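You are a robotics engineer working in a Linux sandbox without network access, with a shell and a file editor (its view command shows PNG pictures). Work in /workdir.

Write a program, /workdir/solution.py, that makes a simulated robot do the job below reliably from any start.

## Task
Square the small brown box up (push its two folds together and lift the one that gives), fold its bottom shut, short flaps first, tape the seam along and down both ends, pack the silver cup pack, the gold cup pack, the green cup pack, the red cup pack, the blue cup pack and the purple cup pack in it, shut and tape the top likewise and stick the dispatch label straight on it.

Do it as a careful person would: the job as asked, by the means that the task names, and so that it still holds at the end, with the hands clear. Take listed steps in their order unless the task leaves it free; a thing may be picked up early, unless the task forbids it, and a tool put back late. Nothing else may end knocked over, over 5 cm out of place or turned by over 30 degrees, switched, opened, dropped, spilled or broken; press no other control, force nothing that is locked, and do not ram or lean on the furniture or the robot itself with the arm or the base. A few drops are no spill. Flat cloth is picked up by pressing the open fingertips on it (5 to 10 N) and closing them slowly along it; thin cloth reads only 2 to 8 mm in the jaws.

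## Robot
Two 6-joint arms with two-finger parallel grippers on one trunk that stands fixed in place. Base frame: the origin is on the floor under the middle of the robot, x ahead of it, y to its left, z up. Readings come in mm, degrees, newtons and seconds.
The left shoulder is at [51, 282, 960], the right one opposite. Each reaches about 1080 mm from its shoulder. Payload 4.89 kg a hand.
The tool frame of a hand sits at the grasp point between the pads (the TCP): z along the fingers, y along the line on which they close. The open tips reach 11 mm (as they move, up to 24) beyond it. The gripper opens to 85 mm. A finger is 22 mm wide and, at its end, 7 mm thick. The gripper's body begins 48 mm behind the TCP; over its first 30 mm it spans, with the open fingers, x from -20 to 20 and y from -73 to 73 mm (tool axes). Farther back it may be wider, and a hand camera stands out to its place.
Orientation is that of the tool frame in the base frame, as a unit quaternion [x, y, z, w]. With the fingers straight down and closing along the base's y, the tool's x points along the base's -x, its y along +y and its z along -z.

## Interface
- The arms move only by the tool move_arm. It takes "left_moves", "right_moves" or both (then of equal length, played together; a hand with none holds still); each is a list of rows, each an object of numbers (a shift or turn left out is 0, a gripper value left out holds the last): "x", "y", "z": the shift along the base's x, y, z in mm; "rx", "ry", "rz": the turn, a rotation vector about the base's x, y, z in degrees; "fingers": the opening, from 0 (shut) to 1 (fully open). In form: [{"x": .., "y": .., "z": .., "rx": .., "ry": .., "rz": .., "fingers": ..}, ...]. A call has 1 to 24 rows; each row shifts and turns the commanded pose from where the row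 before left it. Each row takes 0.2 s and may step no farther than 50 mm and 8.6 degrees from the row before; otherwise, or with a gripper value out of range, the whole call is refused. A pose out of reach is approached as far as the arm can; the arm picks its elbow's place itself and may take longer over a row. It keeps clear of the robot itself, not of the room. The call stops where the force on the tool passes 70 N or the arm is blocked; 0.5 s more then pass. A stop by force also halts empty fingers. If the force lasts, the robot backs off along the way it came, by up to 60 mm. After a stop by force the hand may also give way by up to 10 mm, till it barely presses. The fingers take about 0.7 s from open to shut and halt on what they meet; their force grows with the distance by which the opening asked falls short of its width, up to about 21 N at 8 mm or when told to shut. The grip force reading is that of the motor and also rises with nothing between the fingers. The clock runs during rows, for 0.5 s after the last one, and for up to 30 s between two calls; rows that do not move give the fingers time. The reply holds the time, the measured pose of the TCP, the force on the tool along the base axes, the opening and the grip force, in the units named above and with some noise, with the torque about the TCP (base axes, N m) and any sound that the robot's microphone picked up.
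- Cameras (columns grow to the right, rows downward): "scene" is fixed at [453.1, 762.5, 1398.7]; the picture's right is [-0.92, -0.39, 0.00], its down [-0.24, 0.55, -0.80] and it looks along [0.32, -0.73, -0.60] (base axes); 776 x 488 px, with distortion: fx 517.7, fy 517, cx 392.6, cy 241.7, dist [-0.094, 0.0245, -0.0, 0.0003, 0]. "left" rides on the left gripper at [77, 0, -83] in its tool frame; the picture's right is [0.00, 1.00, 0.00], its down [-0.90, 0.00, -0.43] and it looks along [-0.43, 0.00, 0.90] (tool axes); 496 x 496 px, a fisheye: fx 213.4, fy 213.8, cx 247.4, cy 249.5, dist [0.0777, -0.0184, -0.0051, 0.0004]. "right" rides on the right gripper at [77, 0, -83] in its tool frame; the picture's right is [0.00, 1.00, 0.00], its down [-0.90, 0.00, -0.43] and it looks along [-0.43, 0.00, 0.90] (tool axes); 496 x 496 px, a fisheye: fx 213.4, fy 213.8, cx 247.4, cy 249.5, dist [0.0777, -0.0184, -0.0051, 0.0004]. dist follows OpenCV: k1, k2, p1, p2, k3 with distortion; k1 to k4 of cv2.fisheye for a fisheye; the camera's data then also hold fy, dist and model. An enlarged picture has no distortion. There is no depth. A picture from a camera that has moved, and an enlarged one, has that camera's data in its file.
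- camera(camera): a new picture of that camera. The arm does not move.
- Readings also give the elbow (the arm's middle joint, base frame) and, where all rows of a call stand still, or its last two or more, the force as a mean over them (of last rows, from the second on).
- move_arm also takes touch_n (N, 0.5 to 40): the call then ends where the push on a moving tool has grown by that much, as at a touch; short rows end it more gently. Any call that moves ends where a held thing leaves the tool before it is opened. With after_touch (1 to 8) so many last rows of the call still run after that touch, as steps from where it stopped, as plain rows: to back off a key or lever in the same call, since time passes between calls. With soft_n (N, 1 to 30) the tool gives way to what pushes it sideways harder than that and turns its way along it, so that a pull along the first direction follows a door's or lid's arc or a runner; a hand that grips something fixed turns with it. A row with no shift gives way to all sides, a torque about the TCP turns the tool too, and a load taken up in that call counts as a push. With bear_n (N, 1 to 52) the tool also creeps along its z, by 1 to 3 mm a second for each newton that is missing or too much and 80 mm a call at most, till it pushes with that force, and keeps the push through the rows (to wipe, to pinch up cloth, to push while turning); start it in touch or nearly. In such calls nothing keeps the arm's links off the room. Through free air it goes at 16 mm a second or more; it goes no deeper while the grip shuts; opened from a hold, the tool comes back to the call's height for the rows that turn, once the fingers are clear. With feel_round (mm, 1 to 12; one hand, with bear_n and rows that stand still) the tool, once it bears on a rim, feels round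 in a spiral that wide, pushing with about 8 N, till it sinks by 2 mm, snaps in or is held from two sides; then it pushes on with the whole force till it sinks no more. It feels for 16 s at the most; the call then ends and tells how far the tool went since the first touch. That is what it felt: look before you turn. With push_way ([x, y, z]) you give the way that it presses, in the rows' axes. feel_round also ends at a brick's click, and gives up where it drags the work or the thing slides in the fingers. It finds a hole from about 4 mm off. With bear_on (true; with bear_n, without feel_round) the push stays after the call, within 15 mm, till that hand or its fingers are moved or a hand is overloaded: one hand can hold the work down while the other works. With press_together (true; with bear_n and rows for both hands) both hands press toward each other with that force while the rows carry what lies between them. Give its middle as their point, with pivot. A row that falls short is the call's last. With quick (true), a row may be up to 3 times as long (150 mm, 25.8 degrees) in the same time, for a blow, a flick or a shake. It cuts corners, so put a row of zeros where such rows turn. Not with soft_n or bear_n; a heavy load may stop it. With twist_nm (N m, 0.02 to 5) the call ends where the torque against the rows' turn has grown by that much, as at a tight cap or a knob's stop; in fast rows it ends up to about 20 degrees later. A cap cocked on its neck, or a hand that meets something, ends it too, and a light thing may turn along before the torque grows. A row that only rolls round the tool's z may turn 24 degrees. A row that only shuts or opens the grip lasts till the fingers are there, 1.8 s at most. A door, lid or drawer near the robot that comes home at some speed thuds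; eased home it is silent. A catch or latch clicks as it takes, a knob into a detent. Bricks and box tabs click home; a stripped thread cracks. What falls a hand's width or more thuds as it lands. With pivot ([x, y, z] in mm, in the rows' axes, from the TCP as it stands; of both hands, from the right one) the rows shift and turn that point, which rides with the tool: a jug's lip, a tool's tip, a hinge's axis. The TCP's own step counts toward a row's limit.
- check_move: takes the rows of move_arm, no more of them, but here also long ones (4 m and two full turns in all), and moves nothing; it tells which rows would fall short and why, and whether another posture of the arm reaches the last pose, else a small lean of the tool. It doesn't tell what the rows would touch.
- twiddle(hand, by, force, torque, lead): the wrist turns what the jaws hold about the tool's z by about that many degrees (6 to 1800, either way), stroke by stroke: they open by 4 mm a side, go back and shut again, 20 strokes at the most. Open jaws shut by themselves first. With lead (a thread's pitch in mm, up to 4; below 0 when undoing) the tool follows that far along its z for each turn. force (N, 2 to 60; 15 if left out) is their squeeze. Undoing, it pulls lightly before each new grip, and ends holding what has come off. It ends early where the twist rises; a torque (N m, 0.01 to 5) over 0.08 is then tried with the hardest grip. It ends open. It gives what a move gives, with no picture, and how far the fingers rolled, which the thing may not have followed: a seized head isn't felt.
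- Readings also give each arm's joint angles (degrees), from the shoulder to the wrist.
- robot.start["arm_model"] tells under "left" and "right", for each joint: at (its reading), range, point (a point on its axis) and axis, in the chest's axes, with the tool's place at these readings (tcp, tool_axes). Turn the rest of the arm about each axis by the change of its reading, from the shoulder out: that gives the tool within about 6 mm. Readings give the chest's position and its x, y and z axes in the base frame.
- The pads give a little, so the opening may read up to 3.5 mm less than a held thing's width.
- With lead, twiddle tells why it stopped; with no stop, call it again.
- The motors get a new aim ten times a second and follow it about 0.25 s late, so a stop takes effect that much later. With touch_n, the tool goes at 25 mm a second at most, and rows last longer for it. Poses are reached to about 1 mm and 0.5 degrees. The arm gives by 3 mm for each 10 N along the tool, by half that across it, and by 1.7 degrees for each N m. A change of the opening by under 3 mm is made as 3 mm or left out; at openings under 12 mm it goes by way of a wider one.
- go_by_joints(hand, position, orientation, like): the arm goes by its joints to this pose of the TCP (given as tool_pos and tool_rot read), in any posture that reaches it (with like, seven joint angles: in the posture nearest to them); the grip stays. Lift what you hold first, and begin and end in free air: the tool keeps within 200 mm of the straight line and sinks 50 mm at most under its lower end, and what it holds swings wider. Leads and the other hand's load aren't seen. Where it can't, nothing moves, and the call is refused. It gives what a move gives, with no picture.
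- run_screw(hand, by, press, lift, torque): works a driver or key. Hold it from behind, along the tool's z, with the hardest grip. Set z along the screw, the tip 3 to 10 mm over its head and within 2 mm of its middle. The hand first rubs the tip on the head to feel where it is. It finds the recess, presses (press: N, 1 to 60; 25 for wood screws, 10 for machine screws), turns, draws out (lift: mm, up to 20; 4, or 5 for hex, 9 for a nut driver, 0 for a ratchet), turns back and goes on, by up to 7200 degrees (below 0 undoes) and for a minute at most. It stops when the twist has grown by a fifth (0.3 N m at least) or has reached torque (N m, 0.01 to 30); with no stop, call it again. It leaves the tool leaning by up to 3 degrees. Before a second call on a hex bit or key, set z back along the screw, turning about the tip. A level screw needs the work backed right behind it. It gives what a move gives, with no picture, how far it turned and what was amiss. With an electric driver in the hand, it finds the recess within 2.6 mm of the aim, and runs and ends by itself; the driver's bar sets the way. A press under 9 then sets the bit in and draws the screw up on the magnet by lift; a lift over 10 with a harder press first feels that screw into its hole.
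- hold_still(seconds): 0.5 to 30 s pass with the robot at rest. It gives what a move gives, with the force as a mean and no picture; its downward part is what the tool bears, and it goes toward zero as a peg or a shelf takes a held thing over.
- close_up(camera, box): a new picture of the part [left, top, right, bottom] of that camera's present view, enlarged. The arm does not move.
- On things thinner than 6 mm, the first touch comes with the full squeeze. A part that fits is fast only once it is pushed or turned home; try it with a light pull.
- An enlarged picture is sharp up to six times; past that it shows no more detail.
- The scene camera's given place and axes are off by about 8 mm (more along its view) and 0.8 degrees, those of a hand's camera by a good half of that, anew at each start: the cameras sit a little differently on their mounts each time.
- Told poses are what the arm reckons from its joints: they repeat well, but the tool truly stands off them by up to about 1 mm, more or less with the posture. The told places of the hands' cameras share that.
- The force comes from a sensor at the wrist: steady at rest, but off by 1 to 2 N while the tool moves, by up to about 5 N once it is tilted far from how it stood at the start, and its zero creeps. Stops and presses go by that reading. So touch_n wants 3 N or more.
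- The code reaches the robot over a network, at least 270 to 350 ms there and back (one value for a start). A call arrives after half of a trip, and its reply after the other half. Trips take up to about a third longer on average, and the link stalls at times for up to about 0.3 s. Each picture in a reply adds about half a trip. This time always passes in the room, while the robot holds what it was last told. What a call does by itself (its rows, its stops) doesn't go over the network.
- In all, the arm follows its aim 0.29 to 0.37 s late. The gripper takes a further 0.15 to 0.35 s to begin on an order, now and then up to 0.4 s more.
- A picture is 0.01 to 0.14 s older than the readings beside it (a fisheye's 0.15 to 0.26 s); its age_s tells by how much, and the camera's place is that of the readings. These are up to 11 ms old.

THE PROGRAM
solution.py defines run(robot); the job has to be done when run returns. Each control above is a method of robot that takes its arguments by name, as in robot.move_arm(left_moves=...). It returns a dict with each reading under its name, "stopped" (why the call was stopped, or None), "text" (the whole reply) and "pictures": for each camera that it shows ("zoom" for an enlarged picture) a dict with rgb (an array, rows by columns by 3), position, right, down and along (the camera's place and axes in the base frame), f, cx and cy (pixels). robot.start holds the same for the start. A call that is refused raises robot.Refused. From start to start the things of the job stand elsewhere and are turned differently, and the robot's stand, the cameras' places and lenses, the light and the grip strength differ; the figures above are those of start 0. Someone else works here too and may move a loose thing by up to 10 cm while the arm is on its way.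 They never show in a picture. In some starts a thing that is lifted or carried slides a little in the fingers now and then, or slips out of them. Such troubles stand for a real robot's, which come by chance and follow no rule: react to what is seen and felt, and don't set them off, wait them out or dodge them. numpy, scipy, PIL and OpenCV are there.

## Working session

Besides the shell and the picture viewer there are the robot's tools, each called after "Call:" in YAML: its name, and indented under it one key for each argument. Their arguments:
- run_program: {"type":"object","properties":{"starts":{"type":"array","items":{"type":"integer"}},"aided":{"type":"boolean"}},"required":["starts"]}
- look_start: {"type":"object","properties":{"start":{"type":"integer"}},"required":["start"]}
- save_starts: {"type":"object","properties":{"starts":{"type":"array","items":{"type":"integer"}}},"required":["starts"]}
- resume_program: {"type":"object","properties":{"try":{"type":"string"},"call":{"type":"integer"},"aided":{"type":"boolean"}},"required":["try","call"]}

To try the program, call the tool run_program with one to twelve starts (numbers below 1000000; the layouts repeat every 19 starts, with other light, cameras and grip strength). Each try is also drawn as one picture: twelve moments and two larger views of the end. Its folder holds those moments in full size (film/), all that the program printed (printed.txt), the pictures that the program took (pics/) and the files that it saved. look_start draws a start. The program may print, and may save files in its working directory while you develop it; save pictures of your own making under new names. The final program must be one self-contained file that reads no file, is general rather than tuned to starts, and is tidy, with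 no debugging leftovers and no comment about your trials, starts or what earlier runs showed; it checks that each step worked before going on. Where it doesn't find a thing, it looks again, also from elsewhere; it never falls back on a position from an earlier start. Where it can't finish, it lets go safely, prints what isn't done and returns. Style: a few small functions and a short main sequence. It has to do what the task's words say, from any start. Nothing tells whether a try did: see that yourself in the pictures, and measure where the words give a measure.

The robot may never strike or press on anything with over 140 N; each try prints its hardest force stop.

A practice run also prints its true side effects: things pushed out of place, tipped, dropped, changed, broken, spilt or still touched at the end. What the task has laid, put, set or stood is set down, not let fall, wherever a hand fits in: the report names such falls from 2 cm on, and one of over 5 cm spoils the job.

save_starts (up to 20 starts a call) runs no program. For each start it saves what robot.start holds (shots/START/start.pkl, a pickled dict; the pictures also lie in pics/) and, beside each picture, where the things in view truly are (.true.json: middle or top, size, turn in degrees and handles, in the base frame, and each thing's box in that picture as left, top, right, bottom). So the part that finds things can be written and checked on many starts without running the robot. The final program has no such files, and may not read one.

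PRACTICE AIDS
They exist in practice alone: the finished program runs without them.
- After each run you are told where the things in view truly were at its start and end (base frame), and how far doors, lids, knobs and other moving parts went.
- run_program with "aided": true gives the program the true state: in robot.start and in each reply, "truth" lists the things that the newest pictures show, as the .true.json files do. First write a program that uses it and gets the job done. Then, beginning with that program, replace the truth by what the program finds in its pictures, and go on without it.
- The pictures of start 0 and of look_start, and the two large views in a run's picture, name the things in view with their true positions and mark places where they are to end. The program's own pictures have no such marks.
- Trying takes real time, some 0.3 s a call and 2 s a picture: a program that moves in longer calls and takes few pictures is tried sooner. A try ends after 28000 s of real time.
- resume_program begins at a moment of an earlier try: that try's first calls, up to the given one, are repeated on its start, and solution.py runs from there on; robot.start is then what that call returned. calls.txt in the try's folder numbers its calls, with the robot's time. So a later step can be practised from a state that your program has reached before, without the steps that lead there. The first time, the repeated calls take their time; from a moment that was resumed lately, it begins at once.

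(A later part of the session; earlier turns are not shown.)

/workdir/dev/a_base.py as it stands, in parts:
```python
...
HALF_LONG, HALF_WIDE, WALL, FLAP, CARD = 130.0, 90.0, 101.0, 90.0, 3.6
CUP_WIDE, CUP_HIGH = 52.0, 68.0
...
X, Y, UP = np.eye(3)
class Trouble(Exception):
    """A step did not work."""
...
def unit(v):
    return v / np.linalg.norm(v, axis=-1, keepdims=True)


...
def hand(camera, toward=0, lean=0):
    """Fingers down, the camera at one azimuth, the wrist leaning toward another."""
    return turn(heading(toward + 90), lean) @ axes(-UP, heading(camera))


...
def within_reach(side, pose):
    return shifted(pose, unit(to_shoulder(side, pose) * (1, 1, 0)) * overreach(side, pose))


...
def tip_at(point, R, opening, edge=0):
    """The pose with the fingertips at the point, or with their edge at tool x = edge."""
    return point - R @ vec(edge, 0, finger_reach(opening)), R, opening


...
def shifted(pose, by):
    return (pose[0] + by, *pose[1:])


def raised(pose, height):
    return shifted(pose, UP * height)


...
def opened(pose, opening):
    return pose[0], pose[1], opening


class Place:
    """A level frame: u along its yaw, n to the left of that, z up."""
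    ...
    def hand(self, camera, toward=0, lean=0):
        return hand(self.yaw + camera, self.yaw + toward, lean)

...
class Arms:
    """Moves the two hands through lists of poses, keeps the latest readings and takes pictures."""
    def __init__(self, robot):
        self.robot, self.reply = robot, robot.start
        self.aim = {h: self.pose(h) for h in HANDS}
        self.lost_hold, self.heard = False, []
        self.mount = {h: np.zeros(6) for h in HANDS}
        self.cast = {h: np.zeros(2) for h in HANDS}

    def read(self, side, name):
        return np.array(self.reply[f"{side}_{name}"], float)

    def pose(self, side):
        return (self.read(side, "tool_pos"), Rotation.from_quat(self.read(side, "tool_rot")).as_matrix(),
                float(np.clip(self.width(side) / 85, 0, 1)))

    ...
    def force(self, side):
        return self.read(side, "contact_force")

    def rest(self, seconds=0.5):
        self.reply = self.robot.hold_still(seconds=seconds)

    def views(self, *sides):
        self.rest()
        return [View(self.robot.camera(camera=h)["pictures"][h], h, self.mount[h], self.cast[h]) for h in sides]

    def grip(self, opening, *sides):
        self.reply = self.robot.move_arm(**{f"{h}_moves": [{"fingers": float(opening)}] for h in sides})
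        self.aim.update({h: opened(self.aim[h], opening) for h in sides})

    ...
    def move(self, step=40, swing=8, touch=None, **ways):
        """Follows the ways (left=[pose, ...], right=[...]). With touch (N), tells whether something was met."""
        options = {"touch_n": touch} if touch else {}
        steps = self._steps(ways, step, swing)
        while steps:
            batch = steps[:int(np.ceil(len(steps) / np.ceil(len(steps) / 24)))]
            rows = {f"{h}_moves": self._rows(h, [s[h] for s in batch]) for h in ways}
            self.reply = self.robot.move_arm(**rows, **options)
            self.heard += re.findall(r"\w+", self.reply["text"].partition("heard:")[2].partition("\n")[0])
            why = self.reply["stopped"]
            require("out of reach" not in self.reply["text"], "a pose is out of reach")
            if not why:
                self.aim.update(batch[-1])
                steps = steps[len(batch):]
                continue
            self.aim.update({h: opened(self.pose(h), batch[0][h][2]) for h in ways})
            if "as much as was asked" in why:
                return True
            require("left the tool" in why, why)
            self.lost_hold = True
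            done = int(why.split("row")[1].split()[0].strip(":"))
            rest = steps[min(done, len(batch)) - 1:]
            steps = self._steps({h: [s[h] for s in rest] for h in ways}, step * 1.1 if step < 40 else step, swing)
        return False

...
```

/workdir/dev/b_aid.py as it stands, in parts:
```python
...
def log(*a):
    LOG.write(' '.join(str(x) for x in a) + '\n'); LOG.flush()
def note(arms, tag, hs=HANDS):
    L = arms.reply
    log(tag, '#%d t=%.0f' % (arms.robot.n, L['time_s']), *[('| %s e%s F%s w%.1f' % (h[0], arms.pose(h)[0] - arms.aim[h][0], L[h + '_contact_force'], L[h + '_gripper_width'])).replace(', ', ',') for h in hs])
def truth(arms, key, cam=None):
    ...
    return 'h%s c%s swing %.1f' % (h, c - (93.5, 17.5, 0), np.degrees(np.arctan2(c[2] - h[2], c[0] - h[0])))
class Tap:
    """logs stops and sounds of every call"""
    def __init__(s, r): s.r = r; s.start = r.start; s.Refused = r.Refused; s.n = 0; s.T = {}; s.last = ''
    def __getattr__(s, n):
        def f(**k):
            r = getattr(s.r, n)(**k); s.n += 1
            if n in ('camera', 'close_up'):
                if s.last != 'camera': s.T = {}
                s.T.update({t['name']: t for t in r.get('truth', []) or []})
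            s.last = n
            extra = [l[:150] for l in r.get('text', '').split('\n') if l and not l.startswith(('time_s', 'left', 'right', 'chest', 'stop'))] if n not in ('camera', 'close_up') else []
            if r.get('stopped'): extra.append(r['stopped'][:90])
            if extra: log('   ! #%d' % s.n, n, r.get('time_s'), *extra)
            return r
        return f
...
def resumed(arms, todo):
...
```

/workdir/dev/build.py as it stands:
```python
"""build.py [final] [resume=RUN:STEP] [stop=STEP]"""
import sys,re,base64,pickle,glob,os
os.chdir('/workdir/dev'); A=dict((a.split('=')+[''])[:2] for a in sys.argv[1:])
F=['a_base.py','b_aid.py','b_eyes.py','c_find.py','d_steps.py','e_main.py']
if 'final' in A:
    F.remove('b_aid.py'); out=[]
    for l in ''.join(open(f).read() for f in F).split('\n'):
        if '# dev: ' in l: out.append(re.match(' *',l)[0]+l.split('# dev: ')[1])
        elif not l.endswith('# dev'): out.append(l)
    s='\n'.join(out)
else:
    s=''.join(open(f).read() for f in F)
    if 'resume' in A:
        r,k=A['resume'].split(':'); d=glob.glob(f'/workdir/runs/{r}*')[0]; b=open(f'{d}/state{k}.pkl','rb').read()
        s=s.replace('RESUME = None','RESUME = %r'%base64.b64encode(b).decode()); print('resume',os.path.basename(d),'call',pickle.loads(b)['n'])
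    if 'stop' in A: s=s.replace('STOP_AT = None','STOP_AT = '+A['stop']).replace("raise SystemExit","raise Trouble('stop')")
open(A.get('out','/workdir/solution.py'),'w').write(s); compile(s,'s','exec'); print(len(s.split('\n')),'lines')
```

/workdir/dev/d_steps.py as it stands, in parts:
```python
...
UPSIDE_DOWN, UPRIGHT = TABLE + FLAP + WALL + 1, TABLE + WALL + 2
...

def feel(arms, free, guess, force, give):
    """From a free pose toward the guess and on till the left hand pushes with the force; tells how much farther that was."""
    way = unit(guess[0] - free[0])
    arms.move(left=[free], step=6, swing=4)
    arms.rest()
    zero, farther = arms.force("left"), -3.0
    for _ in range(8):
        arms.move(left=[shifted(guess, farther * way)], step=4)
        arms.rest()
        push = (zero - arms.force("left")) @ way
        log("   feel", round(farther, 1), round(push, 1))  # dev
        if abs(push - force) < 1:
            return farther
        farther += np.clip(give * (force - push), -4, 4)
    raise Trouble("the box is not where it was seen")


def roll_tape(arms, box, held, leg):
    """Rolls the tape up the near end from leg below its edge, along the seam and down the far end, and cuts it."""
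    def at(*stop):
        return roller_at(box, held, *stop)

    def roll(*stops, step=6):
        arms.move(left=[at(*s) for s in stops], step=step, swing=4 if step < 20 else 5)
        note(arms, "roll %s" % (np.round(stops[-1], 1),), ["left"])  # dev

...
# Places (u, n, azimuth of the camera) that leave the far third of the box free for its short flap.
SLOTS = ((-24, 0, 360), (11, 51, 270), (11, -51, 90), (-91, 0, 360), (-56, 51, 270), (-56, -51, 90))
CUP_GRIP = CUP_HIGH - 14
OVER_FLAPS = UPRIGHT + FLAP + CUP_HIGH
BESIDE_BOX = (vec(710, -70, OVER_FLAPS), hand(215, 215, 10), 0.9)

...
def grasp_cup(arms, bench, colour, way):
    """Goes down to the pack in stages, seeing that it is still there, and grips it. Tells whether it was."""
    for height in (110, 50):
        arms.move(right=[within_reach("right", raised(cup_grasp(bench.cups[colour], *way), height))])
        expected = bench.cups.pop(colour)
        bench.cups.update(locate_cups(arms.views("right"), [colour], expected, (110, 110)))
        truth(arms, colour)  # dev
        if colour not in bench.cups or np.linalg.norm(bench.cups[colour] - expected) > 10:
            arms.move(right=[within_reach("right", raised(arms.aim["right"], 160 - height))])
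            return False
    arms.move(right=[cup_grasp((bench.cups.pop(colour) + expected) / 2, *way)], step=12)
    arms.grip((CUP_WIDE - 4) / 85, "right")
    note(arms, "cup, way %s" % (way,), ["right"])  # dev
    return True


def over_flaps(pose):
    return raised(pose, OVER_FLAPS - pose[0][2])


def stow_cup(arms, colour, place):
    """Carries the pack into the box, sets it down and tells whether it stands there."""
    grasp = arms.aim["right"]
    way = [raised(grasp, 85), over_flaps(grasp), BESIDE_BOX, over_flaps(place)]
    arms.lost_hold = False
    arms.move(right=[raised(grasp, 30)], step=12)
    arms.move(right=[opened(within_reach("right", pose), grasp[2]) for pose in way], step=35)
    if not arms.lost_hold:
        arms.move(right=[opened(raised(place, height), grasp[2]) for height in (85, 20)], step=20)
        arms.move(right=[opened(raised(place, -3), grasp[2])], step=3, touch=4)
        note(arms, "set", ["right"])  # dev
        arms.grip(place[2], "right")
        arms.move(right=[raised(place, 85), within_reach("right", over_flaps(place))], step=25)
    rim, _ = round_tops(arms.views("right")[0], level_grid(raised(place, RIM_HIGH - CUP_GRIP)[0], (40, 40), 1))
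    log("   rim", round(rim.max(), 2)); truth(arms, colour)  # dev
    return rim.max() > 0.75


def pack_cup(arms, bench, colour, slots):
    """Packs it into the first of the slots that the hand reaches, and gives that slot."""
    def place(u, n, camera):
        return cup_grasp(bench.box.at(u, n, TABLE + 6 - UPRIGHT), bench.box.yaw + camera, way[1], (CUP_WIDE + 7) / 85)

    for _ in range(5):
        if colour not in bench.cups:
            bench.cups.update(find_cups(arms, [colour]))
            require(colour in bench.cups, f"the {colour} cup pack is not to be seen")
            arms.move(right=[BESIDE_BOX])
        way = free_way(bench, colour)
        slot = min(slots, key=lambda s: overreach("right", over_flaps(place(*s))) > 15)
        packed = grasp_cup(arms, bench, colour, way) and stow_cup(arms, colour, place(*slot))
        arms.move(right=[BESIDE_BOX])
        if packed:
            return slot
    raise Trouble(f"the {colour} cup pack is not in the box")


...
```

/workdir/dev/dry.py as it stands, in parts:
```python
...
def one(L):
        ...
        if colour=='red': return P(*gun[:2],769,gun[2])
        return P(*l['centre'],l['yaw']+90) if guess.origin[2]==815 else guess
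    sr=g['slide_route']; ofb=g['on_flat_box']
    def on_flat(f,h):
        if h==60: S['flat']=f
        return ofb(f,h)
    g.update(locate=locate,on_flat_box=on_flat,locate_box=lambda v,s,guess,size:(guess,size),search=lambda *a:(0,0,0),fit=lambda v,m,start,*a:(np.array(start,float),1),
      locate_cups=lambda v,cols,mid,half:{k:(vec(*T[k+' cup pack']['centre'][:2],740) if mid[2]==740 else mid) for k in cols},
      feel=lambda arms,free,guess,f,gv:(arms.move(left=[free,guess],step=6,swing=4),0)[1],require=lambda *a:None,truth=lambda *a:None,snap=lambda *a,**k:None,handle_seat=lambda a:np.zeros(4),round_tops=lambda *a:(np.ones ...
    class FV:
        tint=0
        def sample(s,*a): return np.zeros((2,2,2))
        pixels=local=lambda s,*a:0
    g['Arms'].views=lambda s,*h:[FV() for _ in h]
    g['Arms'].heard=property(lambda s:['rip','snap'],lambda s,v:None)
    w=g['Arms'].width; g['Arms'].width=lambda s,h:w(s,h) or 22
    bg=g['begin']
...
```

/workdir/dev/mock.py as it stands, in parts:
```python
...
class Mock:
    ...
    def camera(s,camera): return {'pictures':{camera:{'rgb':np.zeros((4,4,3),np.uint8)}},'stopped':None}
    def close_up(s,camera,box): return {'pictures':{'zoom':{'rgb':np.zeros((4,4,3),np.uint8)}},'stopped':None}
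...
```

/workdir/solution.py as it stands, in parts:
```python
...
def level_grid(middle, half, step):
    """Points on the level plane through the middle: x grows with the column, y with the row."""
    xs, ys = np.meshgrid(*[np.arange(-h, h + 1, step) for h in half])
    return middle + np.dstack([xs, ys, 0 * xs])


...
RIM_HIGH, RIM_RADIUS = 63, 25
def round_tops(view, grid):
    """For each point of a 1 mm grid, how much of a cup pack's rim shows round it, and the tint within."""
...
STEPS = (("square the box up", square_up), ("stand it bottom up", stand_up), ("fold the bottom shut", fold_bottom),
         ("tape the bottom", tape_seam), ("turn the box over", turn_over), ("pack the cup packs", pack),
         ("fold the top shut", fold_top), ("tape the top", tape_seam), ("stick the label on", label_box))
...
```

View /tmp/m.png

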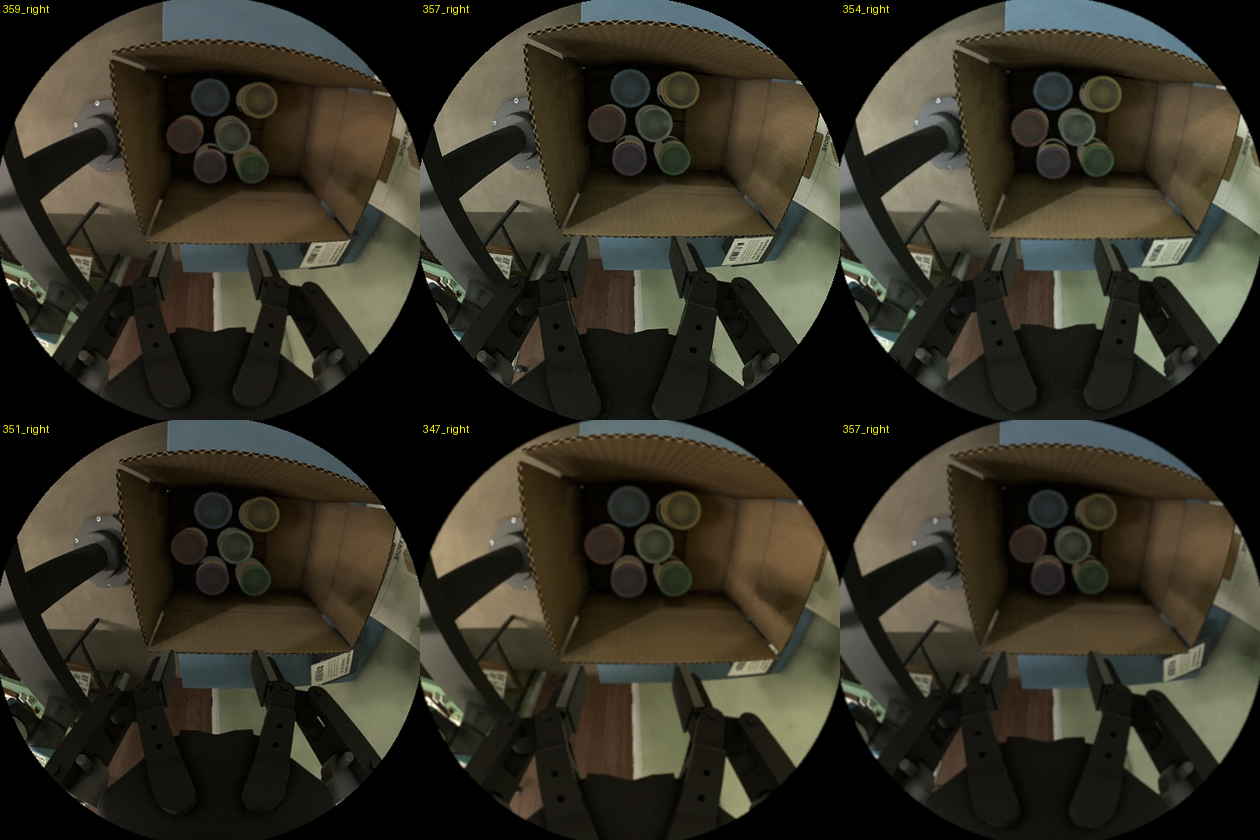

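```bash
cd /workdir/dev
python3 - <<'E'
s=open('a_base.py').read()
s=s.replace('''    def views(self, *sides):
        self.rest()
''','''    def views(self, *sides):
        """Pictures from hands at rest in free air, whose aim is set right at the same time."""
        self.rest()
        self.aim.update({h: opened(self.pose(h), self.aim[h][2]) for h in sides})
''')
s=s.replace("self.lost_hold, self.heard = False, []","self.heard = []").replace("            self.lost_hold = True\n","")
open('a_base.py','w').write(s)
s=open('d_steps.py').read()
a=s.index("def feel("); b=s.index("def roll_tape")
s=s[:a]+'''def feel(arms, free, guess, force, give):
    """Tells how far beyond the guess the left hand has to go to push with the force; give is in mm per newton."""
    way = unit(guess[0] - free[0])
    arms.move(left=[free], step=6, swing=4)
    arms.rest()
    zero = arms.force("left")
    for farther in range(-3, 19, 3):
        arms.move(left=[shifted(guess, farther * way)], step=4)
        arms.rest()
        push = (zero - arms.force("left")) @ way
        log("   feel", round(farther, 1), round(push, 1))  # dev
        if push > 4:
            farther += give * (force - push)
            arms.move(left=[shifted(guess, farther * way)], step=4)
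            return farther
    raise Trouble("the box is not where it was seen")


'''+s[b:]
s=s.replace("SLOTS = ((-24, 0, 360), (11, 51, 270), (11, -51, 90), (-91, 0, 360), (-56, 51, 270), (-56, -51, 90))","SLOTS = ((-16, 0, 360), (12, 51, 270), (12, -51, 90), (-83, 0, 360), (-55, 51, 270), (-55, -51, 90))")
s=s.replace("OVER_FLAPS = UPRIGHT + FLAP + CUP_HIGH\n","OVER_FLAPS = UPRIGHT + FLAP + CUP_HIGH + 5\n")
a=s.index("def over_flaps"); b=s.index("def pack_cup")
s=s[:a]+'''def over_flaps(pose):
    return raised(pose, OVER_FLAPS - pose[0][2])


def cup_sag(arms):
    """How far the pack has slid down in the fingers; None where they are empty."""
    view, top = arms.views("right")[0], raised(arms.pose("right"), RIM_HIGH - CUP_GRIP)[0]
    score, sag = max((round_tops(view, level_grid(top - sag * UP, (33, 33), 1))[0][30:37, 30:37].max(), sag)
                     for sag in range(0, 33, 4))
    log("   sag", sag, round(score, 2), "true", true_sag(arms))  # dev
    return sag if score > 0.55 else None


def stow_cup(arms, place):
    """Carries the gripped pack into the box and sets it down, seeing at each stage that it is still in the hand."""
    grasp, sag = arms.aim["right"], 0
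    stages = (([raised(grasp, 30)], 12), ([raised(grasp, 85), over_flaps(grasp), BESIDE_BOX], 35),
              ([over_flaps(place), raised(place, 100)], 25))
    for way, step in stages:
        arms.move(right=[opened(within_reach("right", raised(pose, sag)), grasp[2]) for pose in way], step=step)
        sag = cup_sag(arms)
        if sag is None:
            arms.move(right=[within_reach("right", over_flaps(arms.aim["right"]))])
            return False
    arms.move(right=[opened(raised(place, sag + 22), grasp[2])], step=15)
    arms.move(right=[opened(raised(place, -3), grasp[2])], step=3, touch=4)
    note(arms, "set", ["right"])  # dev
    arms.grip(place[2], "right")
    arms.rest()
    arms.move(right=[raised(place, 85), within_reach("right", over_flaps(place))], step=25)
    return True


def cup_stands(arms, place):
    rim, _ = round_tops(arms.views("right")[0], level_grid(raised(place, RIM_HIGH - CUP_GRIP)[0], (40, 40), 1))
    log("   rim", round(rim.max(), 2))  # dev
    return rim.max() > 0.75


'''+s[b:]
s=s.replace('''        packed = grasp_cup(arms, bench, colour, way) and stow_cup(arms, colour, place(*slot))
''','''        packed = grasp_cup(arms, bench, colour, way) and stow_cup(arms, place(*slot))
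        if packed: cup_stands(arms, place(*slot)); truth(arms, colour)  # dev
''')
s=s.replace('''    arms.grip((CUP_WIDE - 4) / 85, "right")
''','''    arms.grip((CUP_WIDE - 4) / 85, "right")
    arms.rest()
''')
open('d_steps.py','w').write(s)
s=open('b_aid.py').read()
s=s.replace("class Tap:",'''def true_sag(arms):
    p = arms.pose('right')[0]; c = [(np.array(t['centre']) + (0, 0, 20) - p, t['tilt']) for n, t in arms.robot.T.items() if 'cup pack' in n]
    return '%s t%s' % min(c, key=lambda a: np.linalg.norm(a[0])) if c else None
class Tap:''')
open('b_aid.py','w').write(s)
s=open('dry.py').read()
s=s.replace("handle_seat=lambda a:np.zeros(4),","handle_seat=lambda a:np.zeros(4),cup_sag=lambda a:0,")
open('dry.py','w').write(s)
E
cat > exp.py <<'E'
"""exp.py RUN STEP file : solution.py = dev build + file (which defines go(arms, bench)); for resume_program at any call"""
import sys,subprocess
subprocess.run(['python3','/workdir/dev/build.py',f'resume={sys.argv[1]}:{sys.argv[2]}'])
s=open('/workdir/solution.py').read()+'\n'+open(sys.argv[3]).read()+'''
def run(robot):
    arms = Arms(robot); arms.robot = Tap(robot); aim = dict(arms.aim)
    bench = resumed(arms, list(STEPS)); arms.aim = aim; arms.robot.n = 0
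    try: go(arms, bench)
    except Trouble as t: log("TROUBLE", t)
'''
open('/workdir/solution.py','w').write(s)
E
grep -h -B3 "left the tool" ../runs/038_start{22,33,46}/log.txt | grep -A3 "cup pack" | cut -c1-110 | head -20
cat > /tmp/x.py <<'E'
def go(arms, bench):
    spot = Place(*bench.box.at(0, 40), bench.box.yaw); at = partial(pinch, spot, 0)
    def dab(u, z): return tip_at(spot.at(u, 0, z), spot.hand(0), 0.6)
    def see(tag):
        arms.rest(); note(arms, tag); truth(arms, 'dispatch', 'scene')
    arms.aim['right'] = opened(arms.aim['right'], 0); arms.aim['left'] = opened(arms.aim['left'], 0.6)
    arms.move(left=[dab(2, 13), dab(2, -10)], step=6); see('held')
    arms.robot.close_up(camera='scene', box=[300, 150, 600, 380])
    arms.move(right=[at(-36, 24, 36)], step=3); see('lifted')
    arms.grip(0.18, 'right'); see('open'); arms.robot.camera(camera='right')
    for u, z in ((-40, 25), (-44, 26), (-48, 27), (-52, 28), (-58, 29), (-66, 31), (-75, 33)):
        arms.move(right=[at(u, z, 36, 0.18)], step=2); arms.rest(); note(arms, 'pull %d' % u)
    see('pulled'); arms.robot.camera(camera='right'); arms.robot.camera(camera='left')
E
python3 exp.py 038_start25 8 /tmp/x.py
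```

```text
     T#264 red cup pack [670.0, -216.0, 774.0] -145.0 0
   cup red [ 668. -214.  803.] 0.92
     T#267 red cup pack [670.0, -216.0, 774.0] -145.0 0
   ! #269 move_arm 570.0 stopped in row 1 (right hand): the held thing left the tool; the commanded pose is no
--
   feel 7.0 7.0
--
     T#202 silver cup pack [669.0, -92.0, 774.0] -117.0 0
   cup silver [670. -90. 803.] 0.88
     T#205 silver cup pack [669.0, -92.0, 774.0] -117.0 0
   ! #207 move_arm 458.2 stopped in row 1 (right hand): the held thing left the tool; the commanded pose is no
--
     T#255 red cup pack [633.0, -219.0, 774.0] -159.0 0
   cup red [ 632. -217.  803.] 0.9
     T#258 red cup pack [633.0, -219.0, 774.0] -159.0 0
   ! #260 move_arm 567.1 stopped in row 1 (right hand): the held thing left the tool; the commanded pose is no
--
   feel 3.6 8.0
--
     T#209 silver cup pack [717.0, -68.0, 774.0] 119.0 0
resume 038_start25 call 422
1268 lines
```

Call:
resume_program:
  try: "038_start25"
  call: 439
  aided: true

```text
start 25: the program ran to its end; ended at 984 s after 29 calls; force stops 0; side effects: cups label is still touched; picture: runs/039_start25/film.png
truly, at the start (base frame, mm): small brown box middle [765.0, 290.0, 742.0], turned -90.0 degrees; silver cup pack middle [679.0, -92.0, 774.0], turned -90.0 degrees; small brown box inside top [720.0, 290.0, 833.0], turned -90.0 degrees; gold cup pack middle [745.0, -95.0, 774.0], turned -90.0 degrees; green cup pack middle [854.0, -76.0, 774.0], turned -6.0 degrees; red cup pack middle [607.0, -210.0, 774.0], turned 135.0 degrees; blue cup pack middle [738.0, -208.0, 774.0], turned 12.0 degrees; purple cup pack middle [872.0, -250.0, 774.0], turned -6.0 degrees; dispatch label middle [940.0, -130.0, 815.0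], turned -90.0 degrees; small brown box back bottom flap middle [669.0, 110.0, 752.0], turned to 0.0 degrees (shut 90.0, open 0.0); small brown box front bottom flap middle [669.0, 290.0, 742.0], turned to 0.0 degrees (shut 90.0, open 0.0); small brown box left bottom flap middle [673.0, 330.0, 749.0], turned to 0.0 degrees (shut 90.0, open 0.0); small brown box back wall middle [765.0, 110.0, 752.0], turned to 178.0 degrees (shut 90.0, open 0.0); small brown box left wall middle [765.0, 330.0, 749.0], turned to 2.0 degrees (shut 90.0, open 0.0); small brown box back top flap middle [861.0, 110.0, 752.0], turned to 0.0 degrees (shut 90.0, open 0.0); small brown box front top flap middle [861.0, 290.0, 742.0], turned to 0.0 degrees (shut 90.0, open 0.0)
truly, at the end (base frame, mm): small brown box middle [647.0, 220.0, 792.0], turned 35.0 degrees; dispatch label middle [673.0, 174.0, 845.0], turned -56.0 degrees; small brown box front top flap middle [673.0, 182.0, 843.0], turned to 90.2 degrees (shut 90.0, open 0.0); small brown box left top flap middle [630.0, 97.0, 839.0], turned to 90.0 degrees (shut 90.0, open 0.0); small brown box back top flap middle [729.0, 109.0, 843.0], turned to 90.1 degrees (shut 90.0, open 0.0); small brown box right top flap middle [772.0, 194.0, 839.0], turned to 90.2 degrees (shut 90.0, open 0.0); small brown box left wall middle [593.0, 70.0, 792.0], turned to 88.7 degrees (shut 90.0, open 0.0); small brown box front bottom flap middle [673.0, 182.0, 742.0], turned to 90.0 degrees (shut 90.0, open 0.0); small brown box back wall middle [756.0, 71.0, 792.0], turned to 91.3 degrees (shut 90.0, open 0.0); small brown box right wall middle [809.0, 221.0, 792.0], turned to 88.7 degrees (shut 90.0, open 0.0); red tape gun middle [791.0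, 536.0, 769.0], turned -14.0 degrees; carton leaflet middle [1084.0, 220.0, 873.0], turned -90.0 degrees; label feeder middle [966.0, -130.0, 777.0], turned -90.0 degrees
truly, parts that move: small brown box back bottom flap turns from 90 (shut) to 0 (open) degrees: 0 at the start, 0 to 90.4 on the way, 90 at the end; small brown box front bottom flap turns from 90 (shut) to 0 (open) degrees: 0 at the start, 0 to 90.4 on the way, 90 at the end; small brown box left bottom flap turns from 90 (shut) to 0 (open) degrees: 0 at the start, -1.6 to 155.4 on the way, 89.7 at the end; small brown box back wall turns from 90 (shut) to 0 (open) degrees: 178 at the start, 45 to 178 on the way, 91.3 at the end; small brown box left wall turns from 90 (shut) to 0 (open) degrees: 2 at the start, 2 to 135 on the way, 88.7 at the end; small brown box back top flap turns from 90 (shut) to 0 (open) degrees: 0 at the start, -0.8 to 90.3 on the way, 90.1 at the end; small brown box front top flap turns from 90 (shut) to 0 (open) degrees: 0 at the start, -0.7 to 90.3 on the way, 90.2 at the end; small brown box left top flap turns from 90 (shut) to 0 (open) degrees: 0 at the start, 0 to 104.2 on the way, 90 at the end
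```

```bash
cd /workdir; ls; ls dev; cat runs/039_start25/log.txt; wc -l dev/*.py
```

```text
dev
pics
runs
shots
solution.py
start0
a_base.py
b_aid.py
b_eyes.py
build.py
c_find.py
d_steps.py
dry.py
e_main.py
exp.py
kin.py
last.sh
lay.py
mk.sh
mock.py
mont.py
old
pic.py
py
tv.py
vis.py
held #2 t=950 | l e[ 0.8  0.2 12.3] F[-4.1,0.1,28.5] w48.5 | r e[ 0.7  0.1 -4. ] F[3.7,-2.5,-16.5] w0.5
     T#3 dispatch label [679.0, 176.0, 857.0] -55.0 2
lifted #6 t=954 | l e[ 3.3  0.8 11. ] F[7.0,3.2,15.7] w60.5 | r e[-1.  -0.6 -0.7] F[-1.7,-2.8,-7.4] w0.5
     T#7 dispatch label [679.0, 177.0, 862.0] -55.0 17
open #9 t=958 | l e[0.6 0.2 4.8] F[-1.8,-1.6,12.3] w54.8 | r e[-2.  -0.3 -1.2] F[1.8,-0.2,-1.8] w16.0
     T#10 dispatch label [678.0, 177.0, 859.0] -56.0 0
pull -40 #13 t=962 | l e[0.6 0.2 4.8] F[-1.6,-1.4,12.1] w54.8 | r e[-0.3  0.1  0. ] F[2.2,0.0,-2.0] w16.0
pull -44 #15 t=965 | l e[0.6 0.2 4.8] F[-1.7,-1.8,12.4] w54.8 | r e[-0.3  0.7  0.1] F[2.1,0.2,-1.2] w16.0
pull -48 #17 t=968 | l e[0.6 0.2 4.7] F[-1.7,-1.8,12.2] w54.8 | r e[-0.4  0.3 -0.4] F[2.0,-0.1,-1.5] w16.0
pull -52 #19 t=971 | l e[0.6 0.2 4.7] F[-1.8,-1.7,12.1] w54.8 | r e[-0.2 -0.4 -0.1] F[2.3,0.1,-1.4] w16.0
pull -58 #21 t=974 | l e[0.6 0.2 4.7] F[-1.6,-1.7,12.2] w54.8 | r e[-0.6 -0.4 -0.5] F[2.5,0.3,-1.2] w16.0
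pull -66 #23 t=977 | l e[0.6 0.2 4.7] F[-1.7,-1.8,11.9] w54.8 | r e[-0.1 -0.  -0.7] F[2.5,0.2,-0.9] w16.0
pull -75 #25 t=981 | l e[0.6 0.2 4.7] F[-1.7,-1.9,12.2] w54.8 | r e[-0.3 -0.3 -0.3] F[2.5,0.2,-1.5] w16.0
pulled #26 t=982 | l e[0.6 0.2 4.7] F[-1.7,-1.6,12.0] w54.8 | r e[-0.3 -0.3 -0.3] F[2.7,0.1,-1.5] w16.0
     T#27 dispatch label [673.0, 174.0, 845.0] -56.0 0
  254 dev/a_base.py
   66 dev/b_aid.py
  193 dev/b_eyes.py
   17 dev/build.py
  115 dev/c_find.py
  609 dev/d_steps.py
   55 dev/dry.py
   30 dev/e_main.py
   11 dev/exp.py
   39 dev/kin.py
   15 dev/lay.py
   66 dev/mock.py
   16 dev/mont.py
   10 dev/pic.py
   34 dev/tv.py
   47 dev/vis.py
 1577 total
```

```bash
cd /workdir/dev; cat a_base.py; cat /tmp/x.py
```

```text
"""Squares up a flat carton, tapes its bottom, packs six cup packs, tapes its top and labels it."""
import re
from contextlib import suppress
from functools import partial

import cv2
import numpy as np
from scipy.optimize import least_squares
from scipy.spatial.transform import Rotation

# Lengths are in mm, angles in degrees. A pose is (TCP position, tool axes, finger opening).
TABLE = 740.0
HALF_LONG, HALF_WIDE, WALL, FLAP, CARD = 130.0, 90.0, 101.0, 90.0, 3.6
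CUP_WIDE, CUP_HIGH = 52.0, 68.0
HANDS = ("left", "right")
SHOULDER = {"left": np.array([60, 420, 960]), "right": np.array([60, -420, 960])}
X, Y, UP = np.eye(3)


class Trouble(Exception):
    """A step did not work."""


def require(condition, what):
    if not condition:
        raise Trouble(what)


# ---------------------------------------------------------------- geometry

def vec(*values):
    return np.array(values, float)


def unit(v):
    return v / np.linalg.norm(v, axis=-1, keepdims=True)


def sin(angle):
    return np.sin(np.radians(angle))


def cos(angle):
    return np.cos(np.radians(angle))


def wrap(angle, period=360):
    return (angle + period / 2) % period - period / 2


def heading(azimuth):
    return vec(cos(azimuth), sin(azimuth), 0)


def turn(axis, angle):
    return Rotation.from_rotvec(unit(axis) * angle, degrees=True).as_matrix()


def axes(z, x):
    """The frame with this z and with its x as near to the given one as can be."""
    z = unit(z)
    x = unit(x - z * (x @ z))
    return np.column_stack([x, np.cross(z, x), z])


def hand(camera, toward=0, lean=0):
    """Fingers down, the camera at one azimuth, the wrist leaning toward another."""
    return turn(heading(toward + 90), lean) @ axes(-UP, heading(camera))


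def to_shoulder(side, pose):
    """From the wrist to the point that the arm swings about."""
    return SHOULDER[side] - (pose[0] - 242 * pose[1][:, 2])


def overreach(side, pose):
    return max(0.0, np.linalg.norm(to_shoulder(side, pose)) - 908)


def within_reach(side, pose):
    return shifted(pose, unit(to_shoulder(side, pose) * (1, 1, 0)) * overreach(side, pose))


def reaching(side, point, camera):
    """Fingers down, the wrist leaning toward the shoulder where the point is far from it."""
    upright = (point + 50 * UP, hand(camera))
    dx, dy, _ = to_shoulder(side, upright)
    return hand(camera, np.degrees(np.arctan2(dy, dx)), min(30, overreach(side, upright) / 3))


def facing(point, target, camera, opening=1.0):
    """The pose at the point with the fingers toward the target, which the hand's camera then sees well."""
    return point, axes(target - point, heading(camera)), opening


def finger_reach(opening):
    return 11 + 13 * np.sqrt(1 - opening ** 2)


def tip_at(point, R, opening, edge=0):
    """The pose with the fingertips at the point, or with their edge at tool x = edge."""
    return point - R @ vec(edge, 0, finger_reach(opening)), R, opening


def tip_on(point, normal, R, opening):
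    """The pose whose fingertips just rest on a plane."""
    rise = 11 * abs(R[:, 0] @ normal) + (7 + 42.5 * opening) * abs(R[:, 1] @ normal)
    return tip_at(point + normal * rise, R, opening)


def shifted(pose, by):
    return (pose[0] + by, *pose[1:])


def raised(pose, height):
    return shifted(pose, UP * height)


def withdrawn(pose, distance):
    return shifted(pose, -pose[1][:, 2] * distance)


def opened(pose, opening):
    return pose[0], pose[1], opening


class Place:
    """A level frame: u along its yaw, n to the left of that, z up."""

    def __init__(self, x, y, z, yaw):
        self.origin, self.yaw = vec(x, y, z), yaw
        self.R = turn(UP, yaw)
        self.u, self.n = self.R[:, 0], self.R[:, 1]

    def at(self, u=0, n=0, z=0):
        return self.origin + self.R @ vec(u, n, z)

    def hand(self, camera, toward=0, lean=0):
        return hand(self.yaw + camera, self.yaw + toward, lean)

    def toward(self, other, share):
        return Place(*(self.origin + share * (other.origin - self.origin)), self.yaw + share * (other.yaw - self.yaw))

    def near(self, other, distance, angle):
        return np.linalg.norm((self.origin - other.origin)[:2]) < distance and abs(self.yaw - other.yaw) < angle

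    def discs(self, spots):
        """From (u, n, radius) to (x, y, radius)."""
        return np.array([(*self.at(u, n)[:2], radius) for u, n, radius in spots])

    def gap(self, half_u, half_n, discs):
        """The room between a rectangle round this place and the nearest of the discs."""
        out = abs((discs[:, :2] - self.origin[:2]) @ self.R[:2, :2]) - (half_u, half_n)
        return (np.linalg.norm(np.maximum(out, 0), axis=1) + np.minimum(out.max(1), 0) - discs[:, 2]).min(initial=999)


# ---------------------------------------------------------------- motion

WORK_AREA = vec(705, 170, 860)
HOME = {"left": facing(vec(600, 400, 1100), WORK_AREA, 165), "right": facing(vec(570, -90, 1100), WORK_AREA, 200)}


class Arms:
    """Moves the two hands through lists of poses, keeps the latest readings and takes pictures."""

    def __init__(self, robot):
        self.robot, self.reply = robot, robot.start
        self.aim = {h: self.pose(h) for h in HANDS}
        self.heard = []
        self.mount = {h: np.zeros(6) for h in HANDS}
        self.cast = {h: np.zeros(2) for h in HANDS}

    def read(self, side, name):
        return np.array(self.reply[f"{side}_{name}"], float)

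    def pose(self, side):
        return (self.read(side, "tool_pos"), Rotation.from_quat(self.read(side, "tool_rot")).as_matrix(),
                float(np.clip(self.width(side) / 85, 0, 1)))

    def width(self, side):
        return float(self.read(side, "gripper_width"))

    def force(self, side):
        return self.read(side, "contact_force")

    def rest(self, seconds=0.5):
        self.reply = self.robot.hold_still(seconds=seconds)

    def views(self, *sides):
        """Pictures from hands at rest in free air, whose aim is set right at the same time."""
        self.rest()
        self.aim.update({h: opened(self.pose(h), self.aim[h][2]) for h in sides})
        return [View(self.robot.camera(camera=h)["pictures"][h], h, self.mount[h], self.cast[h]) for h in sides]

    def grip(self, opening, *sides):
        self.reply = self.robot.move_arm(**{f"{h}_moves": [{"fingers": float(opening)}] for h in sides})
        self.aim.update({h: opened(self.aim[h], opening) for h in sides})

    def _steps(self, ways, step, swing):
        """Cuts the ways into poses that lie one row apart."""
        last, steps = {h: self.aim[h] for h in ways}, []
        for i in range(max(map(len, ways.values()))):
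            goal = {h: way[min(i, len(way) - 1)] for h, way in ways.items()}
            shift = {h: goal[h][0] - last[h][0] for h in ways}
            spin = {h: Rotation.from_matrix(goal[h][1] @ last[h][1].T).as_rotvec() for h in ways}
            size = max(max(np.linalg.norm(shift[h]) / step, np.degrees(np.linalg.norm(spin[h])) / swing) for h in ways)
            for s in np.linspace(0, 1, max(1, int(np.ceil(size - 1e-6))) + 1)[1:]:
                steps.append({h: (last[h][0] + s * shift[h], Rotation.from_rotvec(s * spin[h]).as_matrix() @ last[h][1],
                                  goal[h][2]) for h in ways})
            last = goal
        return steps

    def _rows(self, side, poses):
        rows = []
        for a, b in zip([self.aim[side]] + poses, poses):
            change = np.r_[b[0] - a[0], Rotation.from_matrix(b[1] @ a[1].T).as_rotvec(degrees=True)]
            rows.append(dict(zip(("x", "y", "z", "rx", "ry", "rz"), map(float, change)), fingers=float(b[2])))
        return rows

    def move(self, step=40, swing=8, touch=None, **ways):
        """Follows the ways (left=[pose, ...], right=[...]). With touch (N), tells whether something was met."""
        options = {"touch_n": touch} if touch else {}
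        steps = self._steps(ways, step, swing)
        while steps:
            batch = steps[:int(np.ceil(len(steps) / np.ceil(len(steps) / 24)))]
            rows = {f"{h}_moves": self._rows(h, [s[h] for s in batch]) for h in ways}
            self.reply = self.robot.move_arm(**rows, **options)
            self.heard += re.findall(r"\w+", self.reply["text"].partition("heard:")[2].partition("\n")[0])
            why = self.reply["stopped"]
            require("out of reach" not in self.reply["text"], "a pose is out of reach")
            if not why:
                self.aim.update(batch[-1])
                steps = steps[len(batch):]
                continue
            self.aim.update({h: opened(self.pose(h), batch[0][h][2]) for h in ways})
            if "as much as was asked" in why:
                return True
            require("left the tool" in why, why)
            done = int(why.split("row")[1].split()[0].strip(":"))
            rest = steps[min(done, len(batch)) - 1:]
            steps = self._steps({h: [s[h] for s in rest] for h in ways}, step * 1.1 if step < 40 else step, swing)
        return False

    def both(self, *pairs, sides=HANDS, **how):
        """Like move, through poses that are given as {"left": pose, "right": pose}."""
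        return self.move(**{h: [pair[h] for pair in pairs] for h in sides}, **how)

    def rise(self, height, *sides):
        self.move(**{h: [raised(self.aim[h], height)] for h in sides})

    def home(self, *sides, back=0):
        """Straight up, then to where the hands overlook the work."""
        over = {h: within_reach(h, raised(self.aim[h], max(0, 1040 - self.aim[h][0][2]))) for h in sides}
        self.move(**{h: [over[h], shifted(HOME[h], vec(-back, 0, back))] for h in sides})
def go(arms, bench):
    spot = Place(*bench.box.at(0, 40), bench.box.yaw); at = partial(pinch, spot, 0)
    def dab(u, z): return tip_at(spot.at(u, 0, z), spot.hand(0), 0.6)
    def see(tag):
        arms.rest(); note(arms, tag); truth(arms, 'dispatch', 'scene')
    arms.aim['right'] = opened(arms.aim['right'], 0); arms.aim['left'] = opened(arms.aim['left'], 0.6)
    arms.move(left=[dab(2, 13), dab(2, -10)], step=6); see('held')
    arms.robot.close_up(camera='scene', box=[300, 150, 600, 380])
    arms.move(right=[at(-36, 24, 36)], step=3); see('lifted')
    arms.grip(0.18, 'right'); see('open'); arms.robot.camera(camera='right')
    for u, z in ((-40, 25), (-44, 26), (-48, 27), (-52, 28), (-58, 29), (-66, 31), (-75, 33)):
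        arms.move(right=[at(u, z, 36, 0.18)], step=2); arms.rest(); note(arms, 'pull %d' % u)
    see('pulled'); arms.robot.camera(camera='right'); arms.robot.camera(camera='left')
```

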